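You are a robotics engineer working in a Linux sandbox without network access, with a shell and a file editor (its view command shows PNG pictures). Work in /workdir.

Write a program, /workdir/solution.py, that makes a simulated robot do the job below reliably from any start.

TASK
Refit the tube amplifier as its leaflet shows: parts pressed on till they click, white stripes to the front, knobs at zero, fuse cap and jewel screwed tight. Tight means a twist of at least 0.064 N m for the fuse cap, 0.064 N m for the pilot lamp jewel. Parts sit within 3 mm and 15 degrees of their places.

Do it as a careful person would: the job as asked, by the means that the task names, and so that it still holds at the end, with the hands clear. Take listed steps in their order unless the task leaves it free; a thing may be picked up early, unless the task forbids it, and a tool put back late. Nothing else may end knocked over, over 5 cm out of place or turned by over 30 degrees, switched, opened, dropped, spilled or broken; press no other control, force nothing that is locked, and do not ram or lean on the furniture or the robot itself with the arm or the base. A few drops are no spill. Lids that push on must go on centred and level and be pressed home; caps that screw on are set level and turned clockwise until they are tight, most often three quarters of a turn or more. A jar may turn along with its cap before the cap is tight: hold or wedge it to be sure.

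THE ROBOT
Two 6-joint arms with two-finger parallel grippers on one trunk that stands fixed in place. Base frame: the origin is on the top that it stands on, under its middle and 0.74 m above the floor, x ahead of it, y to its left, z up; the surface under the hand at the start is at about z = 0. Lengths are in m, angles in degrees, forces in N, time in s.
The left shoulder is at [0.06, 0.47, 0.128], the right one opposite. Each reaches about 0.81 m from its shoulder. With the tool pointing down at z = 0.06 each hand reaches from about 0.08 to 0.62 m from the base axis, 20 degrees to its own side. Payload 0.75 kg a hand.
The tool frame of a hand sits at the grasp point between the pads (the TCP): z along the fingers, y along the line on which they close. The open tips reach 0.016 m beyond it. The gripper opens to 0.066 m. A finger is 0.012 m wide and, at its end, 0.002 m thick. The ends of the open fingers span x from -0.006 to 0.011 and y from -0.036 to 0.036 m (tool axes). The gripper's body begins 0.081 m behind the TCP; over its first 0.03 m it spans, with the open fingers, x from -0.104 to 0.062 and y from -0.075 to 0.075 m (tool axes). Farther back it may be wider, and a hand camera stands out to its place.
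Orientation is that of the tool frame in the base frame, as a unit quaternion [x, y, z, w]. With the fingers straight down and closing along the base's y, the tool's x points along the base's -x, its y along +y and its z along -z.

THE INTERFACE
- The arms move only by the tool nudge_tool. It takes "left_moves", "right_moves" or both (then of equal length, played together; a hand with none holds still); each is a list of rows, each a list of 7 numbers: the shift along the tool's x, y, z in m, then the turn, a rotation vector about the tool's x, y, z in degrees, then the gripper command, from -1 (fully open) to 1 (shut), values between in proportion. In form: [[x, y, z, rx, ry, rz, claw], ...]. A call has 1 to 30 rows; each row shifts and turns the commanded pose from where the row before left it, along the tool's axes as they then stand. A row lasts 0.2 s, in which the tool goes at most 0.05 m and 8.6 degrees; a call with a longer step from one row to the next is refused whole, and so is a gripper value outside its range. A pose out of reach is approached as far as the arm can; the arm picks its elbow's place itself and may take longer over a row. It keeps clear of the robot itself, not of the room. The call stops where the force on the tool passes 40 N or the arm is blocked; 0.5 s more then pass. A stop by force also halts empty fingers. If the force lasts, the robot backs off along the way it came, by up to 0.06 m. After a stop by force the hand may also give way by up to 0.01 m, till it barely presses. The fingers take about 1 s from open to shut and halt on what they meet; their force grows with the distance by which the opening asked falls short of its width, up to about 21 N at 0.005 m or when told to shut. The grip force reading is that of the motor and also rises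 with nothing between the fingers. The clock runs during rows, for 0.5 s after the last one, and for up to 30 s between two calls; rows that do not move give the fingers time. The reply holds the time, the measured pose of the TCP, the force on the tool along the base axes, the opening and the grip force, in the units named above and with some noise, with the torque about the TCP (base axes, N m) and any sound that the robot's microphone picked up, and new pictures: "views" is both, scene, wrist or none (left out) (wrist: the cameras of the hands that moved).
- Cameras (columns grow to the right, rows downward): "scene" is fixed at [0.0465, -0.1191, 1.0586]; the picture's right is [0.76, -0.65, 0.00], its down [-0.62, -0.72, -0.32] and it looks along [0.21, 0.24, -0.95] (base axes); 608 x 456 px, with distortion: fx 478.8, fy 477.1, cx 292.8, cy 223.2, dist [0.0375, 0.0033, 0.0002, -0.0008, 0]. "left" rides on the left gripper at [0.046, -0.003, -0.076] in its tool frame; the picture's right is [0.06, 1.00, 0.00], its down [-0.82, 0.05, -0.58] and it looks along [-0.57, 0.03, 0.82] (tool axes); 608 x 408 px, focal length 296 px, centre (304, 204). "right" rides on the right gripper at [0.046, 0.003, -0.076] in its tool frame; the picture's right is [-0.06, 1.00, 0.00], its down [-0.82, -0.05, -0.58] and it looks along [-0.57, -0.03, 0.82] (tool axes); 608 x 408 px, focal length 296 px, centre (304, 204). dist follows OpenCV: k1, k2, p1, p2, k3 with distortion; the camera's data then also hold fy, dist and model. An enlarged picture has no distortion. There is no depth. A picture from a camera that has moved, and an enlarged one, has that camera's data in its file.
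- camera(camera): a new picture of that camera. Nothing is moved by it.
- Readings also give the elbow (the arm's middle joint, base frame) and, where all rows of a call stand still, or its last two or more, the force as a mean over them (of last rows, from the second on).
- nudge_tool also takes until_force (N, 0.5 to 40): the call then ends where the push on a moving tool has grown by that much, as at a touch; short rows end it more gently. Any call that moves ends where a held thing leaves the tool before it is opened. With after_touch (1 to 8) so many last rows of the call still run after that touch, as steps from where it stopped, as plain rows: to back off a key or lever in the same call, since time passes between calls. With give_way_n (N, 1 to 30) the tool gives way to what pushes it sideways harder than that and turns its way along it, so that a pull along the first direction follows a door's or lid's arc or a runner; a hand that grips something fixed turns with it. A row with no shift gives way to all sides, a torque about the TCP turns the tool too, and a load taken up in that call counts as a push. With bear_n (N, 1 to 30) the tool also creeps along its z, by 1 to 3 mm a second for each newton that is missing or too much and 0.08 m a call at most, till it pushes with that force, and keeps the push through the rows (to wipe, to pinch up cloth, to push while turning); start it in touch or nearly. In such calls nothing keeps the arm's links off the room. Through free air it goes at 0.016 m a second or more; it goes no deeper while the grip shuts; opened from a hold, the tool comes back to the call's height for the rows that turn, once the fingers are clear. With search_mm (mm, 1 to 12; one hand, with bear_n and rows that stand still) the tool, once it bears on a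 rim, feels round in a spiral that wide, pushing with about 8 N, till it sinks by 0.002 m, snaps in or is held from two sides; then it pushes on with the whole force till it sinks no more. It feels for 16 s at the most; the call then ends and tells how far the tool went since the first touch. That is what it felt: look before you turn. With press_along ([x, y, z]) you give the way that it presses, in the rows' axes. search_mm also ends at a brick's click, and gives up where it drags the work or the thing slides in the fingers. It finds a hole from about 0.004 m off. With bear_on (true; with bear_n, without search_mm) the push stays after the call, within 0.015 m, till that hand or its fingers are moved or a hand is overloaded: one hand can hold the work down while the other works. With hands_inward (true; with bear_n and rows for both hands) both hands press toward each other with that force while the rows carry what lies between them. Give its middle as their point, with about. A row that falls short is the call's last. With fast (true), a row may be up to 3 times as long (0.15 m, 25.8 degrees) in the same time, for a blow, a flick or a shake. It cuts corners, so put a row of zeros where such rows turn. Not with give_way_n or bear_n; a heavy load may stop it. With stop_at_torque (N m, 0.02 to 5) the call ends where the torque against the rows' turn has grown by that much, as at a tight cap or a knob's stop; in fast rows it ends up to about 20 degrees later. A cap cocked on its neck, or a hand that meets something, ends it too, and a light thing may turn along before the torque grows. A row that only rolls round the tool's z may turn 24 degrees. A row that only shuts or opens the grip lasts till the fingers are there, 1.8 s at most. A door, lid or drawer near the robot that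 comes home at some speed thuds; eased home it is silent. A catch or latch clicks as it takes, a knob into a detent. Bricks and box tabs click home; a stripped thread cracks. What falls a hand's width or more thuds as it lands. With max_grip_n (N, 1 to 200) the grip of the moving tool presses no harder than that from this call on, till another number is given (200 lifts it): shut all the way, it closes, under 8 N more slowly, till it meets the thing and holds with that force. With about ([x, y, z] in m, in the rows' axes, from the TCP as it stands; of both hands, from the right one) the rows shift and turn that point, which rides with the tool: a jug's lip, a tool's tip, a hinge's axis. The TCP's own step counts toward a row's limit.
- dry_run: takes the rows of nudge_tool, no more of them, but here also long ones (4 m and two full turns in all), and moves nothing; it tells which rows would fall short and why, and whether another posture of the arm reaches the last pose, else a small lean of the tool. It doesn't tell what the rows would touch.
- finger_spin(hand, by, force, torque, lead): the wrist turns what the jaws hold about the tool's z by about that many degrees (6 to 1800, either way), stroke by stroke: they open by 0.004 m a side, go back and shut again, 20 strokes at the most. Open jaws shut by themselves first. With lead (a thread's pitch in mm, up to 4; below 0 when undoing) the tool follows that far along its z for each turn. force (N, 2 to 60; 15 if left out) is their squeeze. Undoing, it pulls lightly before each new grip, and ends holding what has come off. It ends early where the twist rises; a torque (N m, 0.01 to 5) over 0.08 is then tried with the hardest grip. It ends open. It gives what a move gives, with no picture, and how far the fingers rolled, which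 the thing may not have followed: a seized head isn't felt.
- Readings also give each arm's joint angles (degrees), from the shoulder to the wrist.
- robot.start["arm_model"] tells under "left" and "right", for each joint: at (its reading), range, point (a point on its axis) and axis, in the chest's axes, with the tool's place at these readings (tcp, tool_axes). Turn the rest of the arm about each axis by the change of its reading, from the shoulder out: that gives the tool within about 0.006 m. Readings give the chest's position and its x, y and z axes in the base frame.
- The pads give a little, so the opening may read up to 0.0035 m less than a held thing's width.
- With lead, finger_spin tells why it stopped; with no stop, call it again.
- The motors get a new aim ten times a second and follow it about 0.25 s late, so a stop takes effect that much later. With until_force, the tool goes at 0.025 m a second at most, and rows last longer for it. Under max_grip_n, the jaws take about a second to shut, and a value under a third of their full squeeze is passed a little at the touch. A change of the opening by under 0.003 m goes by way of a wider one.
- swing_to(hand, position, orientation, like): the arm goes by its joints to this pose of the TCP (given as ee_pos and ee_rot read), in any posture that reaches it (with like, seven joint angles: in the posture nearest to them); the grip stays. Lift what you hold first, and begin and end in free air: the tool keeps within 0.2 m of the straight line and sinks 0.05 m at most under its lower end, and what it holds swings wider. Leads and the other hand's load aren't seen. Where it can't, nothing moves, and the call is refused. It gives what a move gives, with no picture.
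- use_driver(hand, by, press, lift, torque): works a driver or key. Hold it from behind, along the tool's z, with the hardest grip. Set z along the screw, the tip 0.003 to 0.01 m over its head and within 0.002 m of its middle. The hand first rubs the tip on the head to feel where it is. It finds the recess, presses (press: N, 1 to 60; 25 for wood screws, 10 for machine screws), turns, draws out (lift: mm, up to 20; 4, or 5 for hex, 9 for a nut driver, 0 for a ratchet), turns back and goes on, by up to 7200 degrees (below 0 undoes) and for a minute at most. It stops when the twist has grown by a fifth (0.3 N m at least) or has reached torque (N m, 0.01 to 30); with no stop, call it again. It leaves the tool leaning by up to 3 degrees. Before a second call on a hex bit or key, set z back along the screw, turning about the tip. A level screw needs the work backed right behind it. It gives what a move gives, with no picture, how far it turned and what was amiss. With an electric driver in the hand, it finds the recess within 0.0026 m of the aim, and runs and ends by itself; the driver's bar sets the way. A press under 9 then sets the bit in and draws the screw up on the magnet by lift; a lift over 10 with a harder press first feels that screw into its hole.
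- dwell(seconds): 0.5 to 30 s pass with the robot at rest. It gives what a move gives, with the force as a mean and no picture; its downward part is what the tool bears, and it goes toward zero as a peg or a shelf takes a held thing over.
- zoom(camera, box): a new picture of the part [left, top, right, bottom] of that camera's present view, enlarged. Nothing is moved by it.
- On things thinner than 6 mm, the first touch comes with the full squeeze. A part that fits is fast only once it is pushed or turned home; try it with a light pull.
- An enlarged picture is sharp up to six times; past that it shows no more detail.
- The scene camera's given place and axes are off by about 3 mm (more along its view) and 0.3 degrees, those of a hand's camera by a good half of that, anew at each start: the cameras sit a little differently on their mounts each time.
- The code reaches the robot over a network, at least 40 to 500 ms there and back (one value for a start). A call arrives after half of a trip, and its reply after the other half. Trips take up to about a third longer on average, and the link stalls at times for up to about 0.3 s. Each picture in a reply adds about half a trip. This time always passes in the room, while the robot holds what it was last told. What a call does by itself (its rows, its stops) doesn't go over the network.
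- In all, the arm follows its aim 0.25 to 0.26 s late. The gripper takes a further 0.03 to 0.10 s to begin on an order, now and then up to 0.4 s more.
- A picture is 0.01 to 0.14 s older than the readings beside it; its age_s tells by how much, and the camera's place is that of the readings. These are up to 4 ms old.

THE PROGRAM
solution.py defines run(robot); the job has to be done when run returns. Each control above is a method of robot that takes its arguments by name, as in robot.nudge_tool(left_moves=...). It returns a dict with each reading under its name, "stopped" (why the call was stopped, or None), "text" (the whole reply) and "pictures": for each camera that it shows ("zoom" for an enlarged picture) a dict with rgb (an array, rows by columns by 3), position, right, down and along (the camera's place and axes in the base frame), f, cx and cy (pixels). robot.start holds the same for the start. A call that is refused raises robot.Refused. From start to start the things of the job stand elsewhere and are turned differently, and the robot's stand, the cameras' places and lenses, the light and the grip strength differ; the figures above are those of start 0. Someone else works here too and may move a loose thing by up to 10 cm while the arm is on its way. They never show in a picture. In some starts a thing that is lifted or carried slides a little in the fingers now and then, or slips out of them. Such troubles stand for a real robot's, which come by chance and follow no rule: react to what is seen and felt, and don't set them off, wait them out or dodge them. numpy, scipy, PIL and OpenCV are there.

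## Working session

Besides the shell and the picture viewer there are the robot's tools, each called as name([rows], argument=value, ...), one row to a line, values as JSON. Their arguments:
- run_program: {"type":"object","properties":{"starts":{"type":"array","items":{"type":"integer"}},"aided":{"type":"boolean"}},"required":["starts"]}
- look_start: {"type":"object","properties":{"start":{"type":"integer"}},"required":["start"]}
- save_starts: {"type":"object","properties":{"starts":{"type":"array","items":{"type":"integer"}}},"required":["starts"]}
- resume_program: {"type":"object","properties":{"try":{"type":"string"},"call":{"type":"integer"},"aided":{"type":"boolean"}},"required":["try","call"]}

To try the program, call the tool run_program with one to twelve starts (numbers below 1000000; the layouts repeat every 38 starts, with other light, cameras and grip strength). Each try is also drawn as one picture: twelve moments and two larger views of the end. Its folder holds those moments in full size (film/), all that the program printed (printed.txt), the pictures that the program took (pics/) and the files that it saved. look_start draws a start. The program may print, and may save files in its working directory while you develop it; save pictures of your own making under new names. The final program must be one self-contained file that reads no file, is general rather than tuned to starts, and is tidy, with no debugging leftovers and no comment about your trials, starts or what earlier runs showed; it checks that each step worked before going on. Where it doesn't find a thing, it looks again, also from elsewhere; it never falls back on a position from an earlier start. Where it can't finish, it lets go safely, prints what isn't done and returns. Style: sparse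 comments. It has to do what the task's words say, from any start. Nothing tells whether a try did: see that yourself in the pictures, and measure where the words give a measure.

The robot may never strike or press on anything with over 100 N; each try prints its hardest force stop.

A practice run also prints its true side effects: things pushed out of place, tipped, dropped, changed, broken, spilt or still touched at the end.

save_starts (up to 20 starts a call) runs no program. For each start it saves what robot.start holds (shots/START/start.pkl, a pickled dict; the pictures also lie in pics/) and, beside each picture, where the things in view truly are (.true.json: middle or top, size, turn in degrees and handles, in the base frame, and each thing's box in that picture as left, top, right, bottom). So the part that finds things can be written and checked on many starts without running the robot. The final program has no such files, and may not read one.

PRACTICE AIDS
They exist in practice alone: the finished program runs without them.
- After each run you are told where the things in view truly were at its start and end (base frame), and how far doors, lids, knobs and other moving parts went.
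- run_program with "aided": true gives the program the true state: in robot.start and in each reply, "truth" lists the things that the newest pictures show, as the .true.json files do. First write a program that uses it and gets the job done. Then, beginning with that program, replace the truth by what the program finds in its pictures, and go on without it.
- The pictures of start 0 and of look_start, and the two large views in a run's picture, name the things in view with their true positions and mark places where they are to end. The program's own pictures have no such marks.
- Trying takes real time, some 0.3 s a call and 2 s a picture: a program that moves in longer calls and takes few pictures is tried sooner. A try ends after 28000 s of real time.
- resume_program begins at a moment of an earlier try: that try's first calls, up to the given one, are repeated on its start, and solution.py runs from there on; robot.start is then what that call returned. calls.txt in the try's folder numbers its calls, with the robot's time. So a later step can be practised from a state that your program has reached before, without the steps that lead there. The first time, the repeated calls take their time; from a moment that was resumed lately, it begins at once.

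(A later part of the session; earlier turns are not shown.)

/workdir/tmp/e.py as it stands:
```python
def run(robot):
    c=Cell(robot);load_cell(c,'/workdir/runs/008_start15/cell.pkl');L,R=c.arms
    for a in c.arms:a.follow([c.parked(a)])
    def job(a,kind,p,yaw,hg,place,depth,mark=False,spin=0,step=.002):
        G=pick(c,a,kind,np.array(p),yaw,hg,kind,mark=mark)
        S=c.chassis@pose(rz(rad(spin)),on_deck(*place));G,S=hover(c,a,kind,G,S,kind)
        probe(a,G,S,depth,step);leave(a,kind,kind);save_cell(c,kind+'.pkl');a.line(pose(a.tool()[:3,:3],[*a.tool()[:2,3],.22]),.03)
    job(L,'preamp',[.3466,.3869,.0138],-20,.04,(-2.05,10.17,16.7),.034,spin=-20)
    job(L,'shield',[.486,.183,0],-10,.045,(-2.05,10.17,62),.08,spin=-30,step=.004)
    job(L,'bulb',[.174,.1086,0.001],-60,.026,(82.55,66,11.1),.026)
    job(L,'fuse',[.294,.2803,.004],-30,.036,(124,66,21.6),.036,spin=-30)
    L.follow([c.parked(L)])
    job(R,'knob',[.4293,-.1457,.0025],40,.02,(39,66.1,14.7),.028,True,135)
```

```bash
cd /workdir && ls && wc -l src/*.py tmp/common.py tmp/e.py && cat runs/015_start15/dev.txt | head -120
```

```text
pics
runs
shots
solution.py
src
start0
tmp
tools
  120 src/a_geom.py
  180 src/b_print.py
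   94 src/b_shape.py
   98 src/b_sight.py
  159 src/c_arm.py
   73 src/d_cell.py
   14 src/z_dev.py
   64 tmp/common.py
   13 tmp/e.py
  815 total
preamp fit [347.43 386.9   12.75] 0.45796117969961225
preamp fit [347.49 386.67  12.  ] 0.4394774723934519
down t12.0 p [347.9  386.52  49.95] err [ 0.08  0.18 -0.25] [-1.    0.36 -2.05] F [ 0.5 -0.1  1.9] w36.0 0.2  
settled t13.2 p [349.09 386.    49.22] err [-0.15 -0.27 -0.15] [ 0.2  -0.16 -2.78] F [0.4 0.  0.3] w36.0 0.1  
grip t14.4 p [348.96 386.06  48.93] err [-0.14 -0.24 -0.14] [ 0.06 -0.1  -3.07] F [0.8 0.7 0.1] w20.0 25.2  
lift t16.9 p [347.04 387.39  73.21]  F [-0.7  0.  -1.7] w20.0 24.8  
preamp_lift inhand [ 2.39 -0.38 35.58] d [-0.    0.03 -0.    0.45 -0.5  -1.64] 0.371271316811576
hover t24.9 p [335.42  66.67 123.24] err [-0.27 -0.3   0.15] [ 1.32 -3.08  2.96] F [-0.6  0.7  1.1] w20.0 24.9  
pnp shift [ 0.07 -0.33 -0.1 ]
preamp_hover inhand [ 2.55 -0.44 35.83] d [ 0.    0.73  0.    0.17 -0.06  0.26] 0.4195653879252299
near t27.0 p [334.38  69.19 112.15] err [ 0.    0.01 -0.04] [ 0.39 -0.47  0.67] F [ 3.2 -3.4  0.3] w20.0 24.9  
settle 6.5 [-0.27 -0.18  3.76]
d0 tip [ 0.97 -0.    0.1 ] t35.2 p [334.75  69.77 108.59]  F [ 0.3 -0.5  1. ] w20.0 25.2  
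d2 tip [-0.19 -0.25 -3.49] t36.2 p [333.88  69.43 104.99]  F [-0.9  1.4 -0.7] w20.0 25.4  
d4 tip [-0.02 -0.48 -3.46] t37.4 p [334.03  69.25 105.01]  F [ 1.9 -2.8 -0.5] w20.0 25.0  
d6 tip [-0.35 -0.88 -6.9 ] t39.0 p [333.67  68.95 101.58]  F [ 0.3 -0.9  0.9] w20.0 24.9  
d8 tip [ -0.48   0.79 -10.5 ] t40.1 p [333.61  70.33  97.97]  F [-0.1  0.5  0.1] w20.0 25.0  
d10 tip [ -0.6   -0.01 -10.49] t41.7 p [333.53  69.67  97.97]  F [ 0.5 -0.9 -0.6] w20.0 24.7  
d12 tip [  0.29  -0.19 -12.83] t43.3 p [334.21  69.53  95.65]  F [-0.6  0.6  1.2] w20.0 24.8  
d14 tip [  0.2   -0.42 -13.31] t44.5 p [334.15  69.33  95.17]  F [-0.7  1.8  3.9] w20.0 24.8  
d16 tip [ -0.06   0.04 -14.31] t45.6 p [333.94  69.71  94.17]  F [-2.4  3.1 11. ] w20.0 25.0  heard: snap
open t47.4 p [334.13  68.71  92.23]  F [-0.3  0.2  1.3] w34.0 0.0  
shield fit [484.72 184.12   1.11] 0.656763488890333
shield fit [484.77 184.04   0.45] 0.6023974081008742
down t61.4 p [484.97 183.24  44.68] err [ 0.01  0.15 -0.08] [-1.28 -0.54 -0.77] F [ 1.3 -0.8  1.8] w42.0 0.1  
settled t62.4 p [486.77 183.91  44.2 ] err [ 0.24 -0.38 -0.27] [ 0.52  0.13 -1.25] F [0.9 0.3 1.5] w42.0 0.1  
grip t63.6 p [486.59 184.18  42.75] err [ 0.34 -0.22 -0.26] [ 0.34  0.4  -2.7 ] F [-0.7  1.3  3. ] w27.6 24.9  
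lift t66.2 p [484.94 185.4   64.48]  F [ 0.  -0.2 -2.2] w27.6 24.3  
shield_lift inhand [ 1.86 -0.64 42.78] d [-0.   -0.33  0.   -0.38 -0.18 -0.95] 0.36348741899109277
hover t73.5 p [333.    69.59 175.28] err [-0.22 -0.2  -0.03] [-0.85 -0.35  2.49] F [ 2.9 -5.   0.6] w27.6 24.7  
pnp shift [ 0.09 -0.03  0.17]
shield_hover inhand [ 2.31 -0.72 43.05] d [ 0.    1.06 -0.    0.45 -0.08  0.27] 0.3720255516688886
near t75.6 p [334.05  69.84 164.53] err [-0.01 -0.15  0.15] [ 0.32 -0.41  0.27] F [ 2.8 -4.1  1. ] w27.6 24.5  
settle 6.400000000000006 [-0.23 -0.06  4.54]
d0 tip [ 1.67 -0.71 -1.18] t83.8 p [335.22  69.72 160.09]  F [ 0.9 -1.   0.5] w27.6 25.4  
d4 tip [ 2.24 -0.95 -2.49] t85.0 p [335.65  69.53 158.79]  F [ 2.8 -4.1  0.1] w27.6 25.1  
d8 tip [ 2.02 -0.72 -6.03] t86.5 p [335.43  69.76 155.25]  F [ 2.5 -3.9  0.1] w27.6 24.6  
d12 tip [ 2.04 -1.2  -8.19] t88.1 p [335.46  69.45 153.09]  F [ 2.3 -4.   0.6] w27.6 25.1  
d16 tip [  1.29  -1.28 -17.2 ] t90.2 p [334.94  69.13 144.08]  F [ 0.2 -0.1  0.4] w27.6 24.6  
d20 tip [  0.93  -0.7  -19.66] t91.4 p [334.58  69.7  141.61]  F [ 2.4 -4.8  1. ] w27.6 25.2  
d24 tip [  1.48  -1.74 -20.56] t93.0 p [335.03  68.88 140.72]  F [ 2.  -3.6  0.1] w27.6 25.1  
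d28 tip [  1.41  -1.59 -27.76] t95.0 p [334.94  69.08 133.51]  F [ 0.1 -0.5 -0.4] w27.6 25.2  
d32 tip [  1.26  -2.18 -32.76] t96.5 p [334.83  68.5  128.51]  F [ 0.1 -1.3  0.7] w27.6 25.0  
d36 tip [  1.2   -2.19 -34.12] t97.7 p [334.8   68.55 127.15]  F [ 2.2 -4.5  0. ] w27.6 24.9  
d40 tip [  1.81  -1.78 -39.68] t99.7 p [335.33  69.   121.6 ]  F [0.3 0.1 0.9] w27.6 24.2  heard: pop
open t101.5 p [335.11  69.28 120.61]  F [0.6 0.7 0.6] w40.4 0.0  
bulb fit [174.02 108.82   1.05] 0.2537768916005483
bulb fit [174.04 108.79   1.58] 0.26896276885589765
down t114.5 p [173.82 107.43  25.96] err [ 0.34 -0.1  -0.37] [-0.97 -0.06 -1.62] F [-0.1 -1.   1.2] w26.4 0.1  
settled t114.5 p [173.82 107.43  25.96] err [ 0.34 -0.1  -0.37] [-0.97 -0.06 -1.62] F [-0.1 -1.   1.2] w26.4 0.1  
grip t115.7 p [173.69 107.25  25.6 ] err [ 0.2  -0.1  -0.31] [-1.1  -0.23 -1.98] F [ 0.6 -0.8  3.7] w11.0 24.9  
lift t118.2 p [173.75 107.55  49.24]  F [-0.8  0.5 -2.5] w11.0 24.9  
bulb_lift inhand [ 0.09 -0.53 25.03] d [ 0.    0.76 -0.   -0.88 -1.29  0.64] 0.40364110574431417
hover t126.1 p [277.64 -12.88 103.3 ] err [ 0.21 -0.1  -0.14] [ 0.35  1.   -0.83] F [ 0.7 -1.2  0.1] w11.0 25.2  
pnp shift [-0.08 -0.44  0.23]
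bulb_hover inhand [ 0.43 -0.51 24.38] d [-0.   -0.31  0.    0.34  0.03 -0.65] 0.426663241371966
near t128.0 p [278.05 -14.51  95.32] err [ 0.04 -0.21 -0.18] [0.64 0.2  0.6 ] F [0.5 0.5 1.3] w11.0 24.5  
settle 0.9000000000000057 [0.12 0.16 2.44]
d0 tip [-1.08 -0.09 -0.75] t130.2 p [276.36 -14.83  90.96]  F [-0.2  1.1  0.6] w11.0 25.5  
d2 tip [-1.36  0.04 -2.75] t131.6 p [276.09 -14.7   88.96]  F [ 0.3 -2.2  3.3] w11.0 25.1  
d4 tip [-1.58 -0.34 -3.04] t132.8 p [275.88 -15.03  88.67]  F [-1.  -1.4  1.2] w11.0 25.2  
d6 tip [-1.56 -0.58 -4.77] t134.1 p [275.9  -15.27  86.94]  F [-0.1 -1.2  1.2] w11.0 25.2  
d8 tip [-1.45 -0.5  -7.15] t135.5 p [276.03 -15.2   84.56]  F [-0.2 -0.1  0.5] w11.0 25.0  
d10 tip [-1.61 -0.61 -8.86] t136.9 p [275.87 -15.3   82.85]  F [-0.5  0.8  2.2] w11.0 24.6  
d12 tip [-1.55 -0.72 -9.68] t138.2 p [275.92 -15.41  82.03]  F [-0.4  0.3  6.6] w11.0 25.3  
d14 tip [-1.57 -0.78 -9.71] t139.8 p [275.85 -15.38  82.  ]  F [-1.5  1.9  9.6] w11.0 25.2  
d16 tip [-1.54 -0.85 -9.69] t141.4 p [275.86 -15.38  82.02]  F [-1.4  2.9  9.8] w11.0 24.7  
d18 tip [-1.51 -1.1  -9.71] t143.1 p [275.86 -15.58  82.  ]  F [-2.3  2.5 14.8] w11.0 25.3  
d20 tip [-1.46 -1.21 -9.78] t145.1 p [275.87 -15.63  81.93]  F [-2.8  3.9 16. ] w11.0 24.9  
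d22 tip [-1.52 -1.28 -9.76] t147.3 p [275.82 -15.65  81.96]  F [-2.8  5.7 18.6] w11.0 25.2  
d24 tip [-1.6  -1.3  -9.88] t149.5 p [275.75 -15.71  81.83]  F [-2.9  5.6 19.1] w11.0 25.1  
open t151.3 p [281.63 -13.33  81.85]  F [-2.9  7.9 16.6] w24.6 0.1  
fuse fit [293.79 280.29   4.4 ] 0.387764842270452
fuse fit [293.41 280.58   3.47] 0.3179633877646112
down t165.6 p [292.77 280.3   38.66] err [ 0.09  0.22 -0.11] [-1.94  0.47 -0.82] F [ 0.5 -0.7  1.5] w20.0 0.0  
settled t167.5 p [294.51 279.9   37.  ] err [-0.04 -0.29 -0.31] [-0.2   0.08 -2.47] F [0.3 0.3 1.5] w20.0 0.0  
grip t168.5 p [294.31 280.1   36.82] err [-0.05 -0.25  0.19] [-0.4   0.27 -2.66] F [ 0.8 -0.9  2. ] w5.0 24.6  
lift t171.1 p [292.43 282.52  59.12]  F [-0.2 -0.6 -2.8] w5.0 24.8  
fuse_lift inhand [-0.19 -0.3  35.03] d [ 0.   -1.87  0.   -1.63 -0.26  1.51] 0.3003146763465565
```

```bash
cd /workdir && cat src/a_geom.py src/c_arm.py src/d_cell.py src/z_dev.py
```

```text
import cv2
import numpy as np
from scipy.spatial.transform import Rotation as Rot

inv, norm, rad, deg = np.linalg.inv, np.linalg.norm, np.radians, np.degrees
UP = np.array([0., 0, 1])


def rx(a):
    c, s = np.cos(a), np.sin(a)
    return np.array([[1, 0, 0], [0, c, -s], [0, s, c]])


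def ry(a):
    c, s = np.cos(a), np.sin(a)
    return np.array([[c, 0, s], [0, 1, 0], [-s, 0, c]])


def rz(a):
    c, s = np.cos(a), np.sin(a)
    return np.array([[c, -s, 0], [s, c, 0], [0, 0, 1]])


def turn(v):
    return cv2.Rodrigues(np.array(v, float))[0]


def rotvec(R):
    v = np.array([R[2, 1] - R[1, 2], R[0, 2] - R[2, 0], R[1, 0] - R[0, 1]]) / 2
    s, c = norm(v), (np.trace(R) - 1) / 2
    if c < -.9:
        return Rot.from_matrix(R).as_rotvec()
    return v * np.arctan2(s, c) / s if s > 1e-12 else v


def pose(R=np.eye(3), p=(0, 0, 0)):
    T = np.eye(4)
    T[:3, :3], T[:3, 3] = R, p
    return T


def shifted(T, x):
    return pose(turn(x[:3]) @ T[:3, :3], T[:3, 3] + x[3:])


def moved(T, d):
    return pose(T[:3, :3], T[:3, 3] + d)


def gap(A, B):
    return np.r_[rotvec(A[:3, :3] @ B[:3, :3].T), A[:3, 3] - B[:3, 3]]


def apply(T, X):
    return np.asarray(X) @ T[:3, :3].T + T[:3, 3]


def unit(v):
    return v / norm(v, axis=-1, keepdims=True)


def wrap(a):
    return (a + np.pi) % (2 * np.pi) - np.pi


def jacobian(f, x, h=1e-6):
    r = f(x)
    return r, np.stack([(f(x + h * e) - r) / h for e in np.eye(len(x))], 1)


def downward(yaw=0., pitch=0.):
    """Tool pointing down; a positive pitch swings the fingers away from the camera's side."""
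    return rz(yaw) @ ry(np.pi - pitch)


# ---------------------------------------------------------------- arm geometry

LIMITS = rad([[-175, -104, 2, -175, -105, -175], [175, 70, 178, 175, 126, 175]])
UPPER, FORE, HAND = np.array([.0596, 0, .3]), .3, .1998


def shoulder(sign):
    return np.array([.06, -.47 * sign, .128])


def chain(sign, q):
    """Tool pose, elbow, wrist and the joint axes."""
    A = rz(sign * q[0]) @ ry(q[1])
    B = A @ ry(q[2])
    C = B @ rz(sign * q[3]) @ ry(q[4])
    elbow = shoulder(sign) + A @ UPPER
    wrist = elbow + FORE * B[:, 2]
    axes = np.array([sign * UP, A[:, 1], A[:, 1], sign * B[:, 2], C[:, 1], sign * C[:, 2]])
    return pose(C @ rz(sign * q[5]), wrist + HAND * C[:, 2]), elbow, wrist, axes


def solve(sign, T, margin=rad(3)):
    """Joint angles for a tool pose, or None."""
    w = T[:3, 3] - HAND * T[:3, 2] - shoulder(sign)
    waist, upper, bend = np.arctan2(w[1], w[0]), norm(UPPER), np.arctan2(UPPER[0], UPPER[2])
    c = (w @ w - upper ** 2 - FORE ** 2) / (2 * upper * FORE)
    if abs(c) > .995:
        return None
    e = np.arccos(c)
    lift = np.arctan2(norm(w[:2]), w[2]) - np.arctan2(FORE * np.sin(e), upper + FORE * c) - bend
    M = (rz(waist) @ ry(lift + e + bend)).T @ T[:3, :3]
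    q = np.array([sign * waist, lift, e + bend, sign * np.arctan2(M[1, 2], M[0, 2]),
                  np.arccos(np.clip(M[2, 2], -1, 1)), sign * np.arctan2(M[2, 1], -M[2, 0])])
    ok = (q > LIMITS[0] + margin).all() and (q < LIMITS[1] - margin).all()
    return q if ok and q[4] > rad(15) and abs(q[3]) < rad(115) else None


def weight_torque(sign, q):
    T, elbow, wrist, axes = chain(sign, q)
    base = shoulder(sign)
    hand = .7 * apply(T, [-.01, 0, -.12])
    fore = .35 * (elbow + wrist)
    upper = .8 * (.3 * base + .7 * elbow)
    lever = np.array([0 * base, hand + fore + upper - 2.2 * base, hand + fore - 1.4 * elbow] + [hand - .7 * wrist] * 3)
    return 9.8 * (lever[:, 0] * axes[:, 1] - lever[:, 1] * axes[:, 0])


# ---------------------------------------------------------------- the arms

# Unknowns of an arm: joint offsets, turn and shift of its camera, sag of the joints under weight.
SPREAD = np.r_[.015, .015, .02, .03, .03, .04, [.003] * 3, [.002] * 3, 1e-6, .002, .004, .004, .006, 1e-6]
GIVE = rad([.5, .112, .17, 1., .55, 2.4])
SLACK, LOADED_SLACK = rad([.15, .18, .33, .12, .17, .19]), rad([0, .095, 0, 0, 0, 0])


class Arm:
    def __init__(self, robot, side):
        self.robot, self.side, self.sign = robot, side, 1 if side == 'right' else -1
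        self.errors = np.zeros(len(SPREAD))
        self.claw, self.bias = -1., np.zeros(6)
        self.read(robot.start)
        self.aim = chain(self.sign, self.q - self.droop(self.q))[0]
        self.mount = inv(self.reading) @ reported(robot.start['pictures'][side])

    def read(self, reply):
        get = lambda key: np.array(reply[f'{self.side}_{key}'])
        self.reply, self.width, self.force = reply, float(get('width')), get('wrist_force')
        told, T = rad(np.delete(get('joint angles'), 2)), pose(Rot.from_quat(get('ee_rot')).as_matrix(), get('ee_pos'))

        def misfit(q):
            F, elbow = chain(self.sign, q)[:2]
            return np.r_[(q - told) / .0005, gap(F, T) / np.repeat([.0006, .0001], 3), (elbow - get('elbow')) / .0002]

        r, J = jacobian(misfit, told)
        self.q = told - np.linalg.lstsq(J, r, rcond=None)[0]
        self.reading = chain(self.sign, self.q)[0]

    def tool(self, q=None, errors=None):
        """True tool pose at these joint readings."""
        q, e = self.q if q is None else q, self.errors if errors is None else errors
        return chain(self.sign, q + e[:6] + e[12:] * weight_torque(self.sign, q))[0]

    def eye(self, errors=None):
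        return shifted(self.mount, (self.errors if errors is None else errors)[6:12])

    def joints(self, T, margin=rad(3)):
        """Joint readings that give this true tool pose, or None."""
        q = solve(self.sign, T, -rad(8))
        if q is not None:
            q = q - self.errors[:6] - self.errors[12:] * weight_torque(self.sign, q)
            if (q > LIMITS[0] + margin).all() and (q < LIMITS[1] - margin).all() and q[2] > rad(17):
                return q

    def nearest(self, T, q):
        for _ in range(3):
            r, J = jacobian(lambda x: gap(chain(self.sign, x)[0], T), q)
            q = q - np.linalg.solve(J.T @ J + 1e-7 * np.eye(6), J.T @ r)
        return q

    def view(self, pic):
        q = self.nearest(reported(pic) @ inv(self.mount), self.q)
        view = View(pic, self.tool(q) @ self.eye())
        view.q = q
        return view

    def look(self):
        return self.view(self.robot.camera(camera=self.side)['pictures'][self.side])

    def zoom(self, points, margin=.1):
        """An enlarged picture of these points (given in the camera's frame)."""
        U = points[:, :2] / np.maximum(points[:, 2:], 1e-3) * self.lens['f'] + [self.lens['cx'], self.lens['cy']]
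        size = np.array(self.lens['rgb'].shape[1::-1])
        half = size / 2 * np.clip((np.ptp(U, axis=0) * (1 + margin) / size).max(), 1 / 6, .98)
        middle = np.clip((U.min(0) + U.max(0)) / 2, half, size - half)
        box = [int(v) for v in np.r_[middle - half, middle + half]]
        return self.view(self.robot.zoom(camera=self.side, box=box)['pictures']['zoom'])

    @property
    def lens(self):
        return self.robot.start['pictures'][self.side]

    def send(self, aims, **options):
        """Run through these aims (poses as the motors read them), a row each."""
        for i in range(0, len(aims), 30):
            rows, last = [], self.aim
            for T in aims[i:i + 30]:
                D = inv(last) @ T
                rows.append([*map(float, D[:3, 3]), *map(float, deg(rotvec(D[:3, :3]))), float(self.claw)])
                last = T
            self.aim = last
            self.read(self.robot.nudge_tool(**{self.side + '_moves': rows}, **options))
            if self.reply['stopped']:
                self.aim = self.reading
                return False
        return True

    def droop(self, q):
        return weight_torque(self.sign, q) * GIVE

    def slack(self, q):
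        return SLACK + LOADED_SLACK * np.abs(weight_torque(self.sign, q))

    def between(self, a, b, step):
        """Poses from joint angles a to b, a row apart."""
        d = gap(chain(self.sign, b)[0], chain(self.sign, a)[0])
        n = int(max(norm(d[3:]) / step, np.abs(b - a).max() / rad(8))) + 1
        while True:
            leg = [chain(self.sign, a + (b - a) * k / n)[0] for k in range(n + 1)]
            steps = np.array([gap(y, x) for x, y in zip(leg, leg[1:])])
            if norm(steps[:, 3:], axis=1).max() < .048 and norm(steps[:, :3], axis=1).max() < rad(8.4):
                return leg[1:]
            n += 1

    def follow(self, path, step=.035, rest=0, free=True, push=0., **options):
        """Move through these joint readings, leading each joint by its friction."""
        aims, last, aimed = [], self.q, self.nearest(self.aim, self.q)
        start, lead, run = self.q, aimed - self.q + self.droop(self.q) - self.bias, np.zeros(6)
        for q in path:
            d = q - last
            going = np.abs(d) > rad(.02)
            run = np.where(going, np.where(d * run > 0, run + d, d), run)
            turned = np.where(going, np.sign(d) * self.slack(q), lead)
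            if (np.abs(turned - lead) > self.slack(q)).any():
                aimed, before = aimed + (turned - lead) * .8, aimed
                aims += self.between(before, aimed, .035)
            lead, last, before = turned, q, aimed
            aimed = q + lead + self.bias - self.droop(q)
            aims += self.between(before, aimed, step)
        if push:
            J = jacobian(lambda x: chain(self.sign, x)[0][2, 3:], last)[1][0]
            aims += self.between(aimed, aimed - GIVE * J * push, .003)
        done = self.send(aims + aims[-1:] * rest, **options)
        if done and free:
            slid = (np.abs(run) > rad(.15)) & (np.abs(self.q - start) > rad(.08)) | (run != 0) & (np.abs(run) < rad(1))
            self.bias = self.bias + np.where(slid, .3, 0) * (last - self.q)
            offset = aimed - self.q + self.droop(self.q)
            self.bias = np.clip(self.bias, offset - 1.5 * self.slack(last), offset + 1.5 * self.slack(last))
        return done

    def line(self, T, step=.01, start=None, **options):
        """Move the tool straight to this true pose."""
        start = self.tool() if start is None else start
        d = gap(T, start)
        n = int(max(norm(d[3:]) / .02, norm(d[:3]) / rad(8))) + 1
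        return self.follow([self.joints(shifted(start, d * k / n), -rad(2)) for k in range(1, n + 1)], step, **options)

    def settle(self, T, tip, within):
        """Bring a point of the tool over its place in this pose; what is left is taken up in the wrist."""
        goal = apply(T, tip)
        for _ in range(7):
            miss, J = jacobian(lambda x: apply(self.tool(x), tip) - goal, self.q)
            if norm(miss[:2]) < within and abs(miss[2]) < .003:
                return True
            if norm(miss[:2]) > .003 or abs(miss[2]) > .003 or norm(gap(self.tool(), T)[:2]) > rad(1.2):
                self.line(T, .003, rest=1)
            else:
                d = -np.linalg.lstsq(J[:2, 3:5], miss[:2], rcond=None)[0]
                d *= np.abs(d) * norm(J[:2, 3:5], axis=0) > .6 * within
                self.follow([self.q + np.r_[0, 0, 0, d, 0]], .003, rest=1)
        return False

    def grip(self, opening, **options):
        self.claw = float(np.clip(1 - 2 * opening / .066, -1, 1))
        self.send([self.aim], **options)


class Cell:
    """Both arms and the chassis, fitted to the pictures of its print."""

    def __init__(self, robot):
        self.robot, self.print = robot, Print()
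        self.arms = [Arm(robot, 'left'), Arm(robot, 'right')]
        self.chassis, self.sightings = None, []

    def sight(self, arm, view, rough=False):
        guesses = self.print.search(view) if self.chassis is None else [self.chassis]
        if rough and self.chassis is not None:
            guesses = guesses + self.print.search(view)
        for C in guesses:
            found = self.print.locate(view, inv(C) @ view.T, rough)
            if found:
                T, cov, _ = found
                whiten = np.linalg.cholesky(inv(4 * cov + np.diag(np.repeat([.001, .0003], 3) ** 2))).T
                self.sightings.append((arm, view.q, T, whiten))
                if self.chassis is None:
                    C = view.T @ inv(T)
                    self.chassis = pose(rz(np.arctan2(C[1, 0], C[0, 0])), [*C[:2, 3], DECK])
                return T

    def calibrate(self):
        spread = np.r_[1, 1, 1, SPREAD, SPREAD]
        C = self.chassis
        x = np.r_[C[:2, 3], np.arctan2(C[1, 0], C[0, 0]), self.arms[0].errors, self.arms[1].errors]
        n = len(SPREAD)
        for _ in range(3):
            A, b = np.diag(spread ** -2), x / spread ** 2
            for arm, q, T, whiten in self.sightings:
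                k = np.r_[0:3, 3 + n * self.arms.index(arm) + np.arange(n)]
                r, J = jacobian(lambda y: whiten @ gap(
                    inv(pose(rz(y[2]), [*y[:2], DECK])) @ arm.tool(q, y[3:]) @ arm.eye(y[3:]), T), x[k])
                w = 1 / (1 + r @ r / 25) if _ else 1
                A[np.ix_(k, k)] += w * J.T @ J
                b[k] += w * J.T @ r
            x = x - np.linalg.solve(A, b)
        self.chassis = pose(rz(x[2]), [*x[:2], DECK])
        self.arms[0].errors, self.arms[1].errors = x[3:3 + n], x[3 + n:]
        self.cov = inv(A)

    def parked(self, arm):
        return rad([10, -30, 110, 0, 85, 10])

    def learn(self):
        for arm in self.arms:
            arm.follow([self.parked(arm)])
        for arm in self.arms:
            s = -arm.sign
            for i, (yaw, pitch, dist, slant, x, y) in enumerate([(0, 10, .3, 25, 0, 0), (-60, 20, .24, 25, 0, .04), (-100, -5, .24, 20, -.03, .06),
                                                   (-50, -20, .22, 5, -.03, .06), (20, 25, .24, 40, -.02, .04), (-30, 45, .26, 60, -.02, .02),
                                                   (-70, 5, .19, 15, -.04, .09), (10, -5, .19, 10, -.05, .09)]):
                C = pose(p=[.35, .03, DECK]) if self.chassis is None else self.chassis
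                target = apply(C, [x, s * y, 0])
                R = downward(rad(yaw * s), rad(pitch))
                eye = target - dist * rz(rad(yaw * s)) @ [np.sin(rad(slant)), 0, -np.cos(rad(slant))]
                p = eye - R @ arm.mount[:3, 3]
                p[2] = max(p[2], .17)
                for k in range(30):
                    q = arm.joints(pose(R, p))
                    if q is not None:
                        break
                    p[:2] += .01 * unit(shoulder(arm.sign)[:2] - p[:2])
                else:
                    continue
                arm.follow([q], rest=4)
                T = self.sight(arm, arm.look(), True)
                if T is not None:
                    self.calibrate()
            arm.follow([self.parked(arm)])


import pickle, sys, os, time
np.set_printoptions(precision=2, suppress=True, linewidth=200)
LOGF = None
def log(*a):
    global LOGF
    if LOGF is None: LOGF = open('dev.txt', 'w')
    print(*a, file=LOGF, flush=True)
def keep(name, view, **k):
    cv2.imwrite(name + '.png', view.rgb[..., ::-1].astype(np.uint8))
    pickle.dump(dict(K=view.K, T=view.T, q=view.q, **k), open(name + '.pkl', 'wb'))
def save_cell(c, name='cell.pkl'):
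    pickle.dump((c.chassis, [(a.errors, a.mount, a.aim, a.claw, a.bias) for a in c.arms], [(c.arms.index(s[0]),) + s[1:] for s in c.sightings]), open(name, 'wb'))
```

```bash
cd /workdir && cat tmp/common.py tmp/e.py; cat tools/mk.sh
```

```text
def aimat(arm,target,yaw,pitch,dist,slant):
    R=downward(rad(yaw),rad(pitch));eye=target-dist*rz(rad(yaw))@[np.sin(rad(slant)),0,-np.cos(rad(slant))]
    return pose(R,eye-R@arm.mount[:3,3])
def ball(arm,p,r):
    c=apply(inv(arm.tool()@arm.eye()),p);return c+r*np.r_[np.eye(3),-np.eye(3)]
def load_cell(c,f,resume=False):
    c.chassis,A,S=pickle.load(open(f,'rb'))
    for a,x in zip(c.arms,A):
        a.errors,a.mount=x[:2]
        if resume: a.aim,a.claw,a.bias=x[2:5]
    c.sightings=[(c.arms[s[0]],)+s[1:] for s in S]

DATA=[]
def state(a,tag,T=None):
    r=a.reply;g=lambda k:np.array(r[a.side+'_'+k])
    DATA.append((tag,a.sign,a.q.copy(),a.nearest(a.aim,a.q),g('wrist_force'),g('torque'),a.width))
    extra=[l for l in r['text'].split('\n') if not any(l.startswith(k) for k in ('t:','left_','right_','chest','left joints','right joints'))]
    log(tag,'t%.1f'%r['t'],'p',a.tool()[:3,3]*1000,'' if T is None else 'err %s %s'%(deg(gap(a.tool(),T)[:3]),gap(a.tool(),T)[3:]*1000),'F',g('wrist_force'),'w%.1f'%(a.width*1000),g('gripper_force'),r['stopped'] or '',' '.join(extra)[:300])

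def resumed(robot,d):
    if 'left' not in robot.start.get('pictures',{}) or 'right' not in robot.start['pictures']:
        pics={k:robot.camera(camera=k)['pictures'][k] for k in ('left','right')}
        st=robot.dwell(seconds=.5);st['pictures']=pics;robot.start=st
    c=Cell(robot);load_cell(c,'/workdir/runs/%s/cell.pkl'%d,True);return c

XYZ=np.c_[np.zeros((3,3)),np.diag([.004,.004,.002])]
def closeup(a,kind,P,tag):
    sh=SHAPES[kind];X=apply(P,[[x,y,z] for x in(-1,1) for y in(-1,1) for z in(0,1)]*np.array([sh.radius+.004,sh.radius+.004,sh.height]))
    v=a.zoom(apply(inv(a.tool()@a.eye()),X),.3);keep(tag,v,P=P,H=a.tool(),kind=kind);return v
def pick(c,a,kind,p,yaw,hg,tag,pitch=0,mark=False):
    sh=SHAPES[kind];P=pose(p=p);rack=p[2]>.003 and kind!='shield';S=RACKED.get(kind,sh) if rack else sh
    grasp=lambda P:pose(downward(rad(yaw),rad(pitch)),P[:3,3]+[0,0,hg])@pose(p=[-.0015,0,0])
    T=grasp(P);a.follow([a.joints(pose(T[:3,:3],[*T[:2,3],.2]))]);a.grip(2*sh.radius+.014)
    V=[]
    for i,h in enumerate((.06,.0)):
        a.line(moved(grasp(P),[0,0,sh.height-hg+.022+h]),.02,rest=2);V.append(closeup(a,kind,P,tag+'_look%d'%i))
        P,s=fit(V,S,P,XYZ,'rack' if rack else 'bench',.019-p[2] if rack else 0);log(tag,'fit',P[:3,3]*1000,s)
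    if mark: P,s=find_mark(V,kind,P);log('mark',deg(np.arctan2(P[1,0],P[0,0])),s)
    T=grasp(P);a.line(T,.006,rest=1);state(a,'down',T);a.settle(T,np.zeros(3),.001);state(a,'settled',T)
    G=inv(a.tool())@P;a.grip(0);state(a,'grip',T)
    a.line(moved(a.tool(),[0,0,.025]),.004,rest=1);state(a,'lift')
    a.line(pose(T[:3,:3],[*T[:2,3],.14+hg]),.02,rest=1)
    return inhand(a,kind,G,tag+'_lift')
def inhand(a,kind,G,tag):
    H=a.tool();P=H@G;v=closeup(a,kind,P,tag);x,y,z=H[:3,:3].T;arm=P[:3,3]-H[:3,3]
    ax=[np.r_[0,0,0,x*.002],np.r_[0,0,0,y*.001],np.r_[0,0,0,z*.003],np.r_[y,np.cross(y,arm)]*.05]
    Q,s=fit([v],SHAPES[kind],P,ax);G2=inv(H)@Q;log(tag,'inhand',G2[:3,3]*1000,'d',gap(G2,G)*[57.3,57.3,57.3,1e3,1e3,1e3],s);return G2
def hover(c,a,kind,G,S,tag,h=.003):
    T=S@inv(G);a.follow([a.joints(pose(T[:3,:3],[*T[:2,3],max(.2,T[2,3]+.08)]))])
    a.line(moved(T,[0,0,.012]),.015,rest=2);state(a,'hover',moved(T,[0,0,.012]))
    v=a.look();keep(tag+'_wide',v);Tc=c.sight(a,v)
    if Tc is not None:
        D=v.T@inv(c.chassis@Tc);log('pnp shift',(apply(D,S[:3,3])-S[:3,3])*1000);S=D@S
    G=inhand(a,kind,G,tag+'_hover');T=S@inv(G)
    a.line(moved(T,[0,0,h]),.003,rest=1);state(a,'near',moved(T,[0,0,h]));n=a.reply['t']
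    a.settle(moved(T,[0,0,h]),G[:3,3],.0004);log('settle',a.reply['t']-n,(apply(a.tool(),G[:3,3])-S[:3,3])*1000)
    return G,S
def probe(a,G,S,depth,step=.002,stop=True):
    T=S@inv(G);T0=a.tool();T0[2,3]=T[2,3]
    for d in np.arange(0,depth,step):
        a.line(moved(T0,[0,0,-d]),.002,rest=1,free=False);state(a,'d%.0f tip %s'%(d*1000,(apply(a.tool(),G[:3,3])-S[:3,3])*1000))
        if stop and 'heard' in a.reply['text']: break
def leave(a,kind,tag):
    keep(tag+'_in',a.look());a.line(a.tool(),free=False);a.grip(2*SHAPES[kind].radius+.012);state(a,'open');a.line(moved(a.tool(),[0,0,.07]),.01,rest=1);keep(tag+'_out',a.look())
def run(robot):
    c=Cell(robot);load_cell(c,'/workdir/runs/008_start15/cell.pkl');L,R=c.arms
    for a in c.arms:a.follow([c.parked(a)])
    def job(a,kind,p,yaw,hg,place,depth,mark=False,spin=0,step=.002):
        G=pick(c,a,kind,np.array(p),yaw,hg,kind,mark=mark)
        S=c.chassis@pose(rz(rad(spin)),on_deck(*place));G,S=hover(c,a,kind,G,S,kind)
        probe(a,G,S,depth,step);leave(a,kind,kind);save_cell(c,kind+'.pkl');a.line(pose(a.tool()[:3,:3],[*a.tool()[:2,3],.22]),.03)
    job(L,'preamp',[.3466,.3869,.0138],-20,.04,(-2.05,10.17,16.7),.034,spin=-20)
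    job(L,'shield',[.486,.183,0],-10,.045,(-2.05,10.17,62),.08,spin=-30,step=.004)
    job(L,'bulb',[.174,.1086,0.001],-60,.026,(82.55,66,11.1),.026)
    job(L,'fuse',[.294,.2803,.004],-30,.036,(124,66,21.6),.036,spin=-30)
    L.follow([c.parked(L)])
    job(R,'knob',[.4293,-.1457,.0025],40,.02,(39,66.1,14.7),.028,True,135)
#!/bin/sh
cd /workdir; cat src/[a-y]*.py src/z_dev.py tmp/common.py > tools/amp.py; cat tools/amp.py ${1:-tmp/e.py} > solution.py; python -c "import ast;ast.parse(open('solution.py').read())"
```

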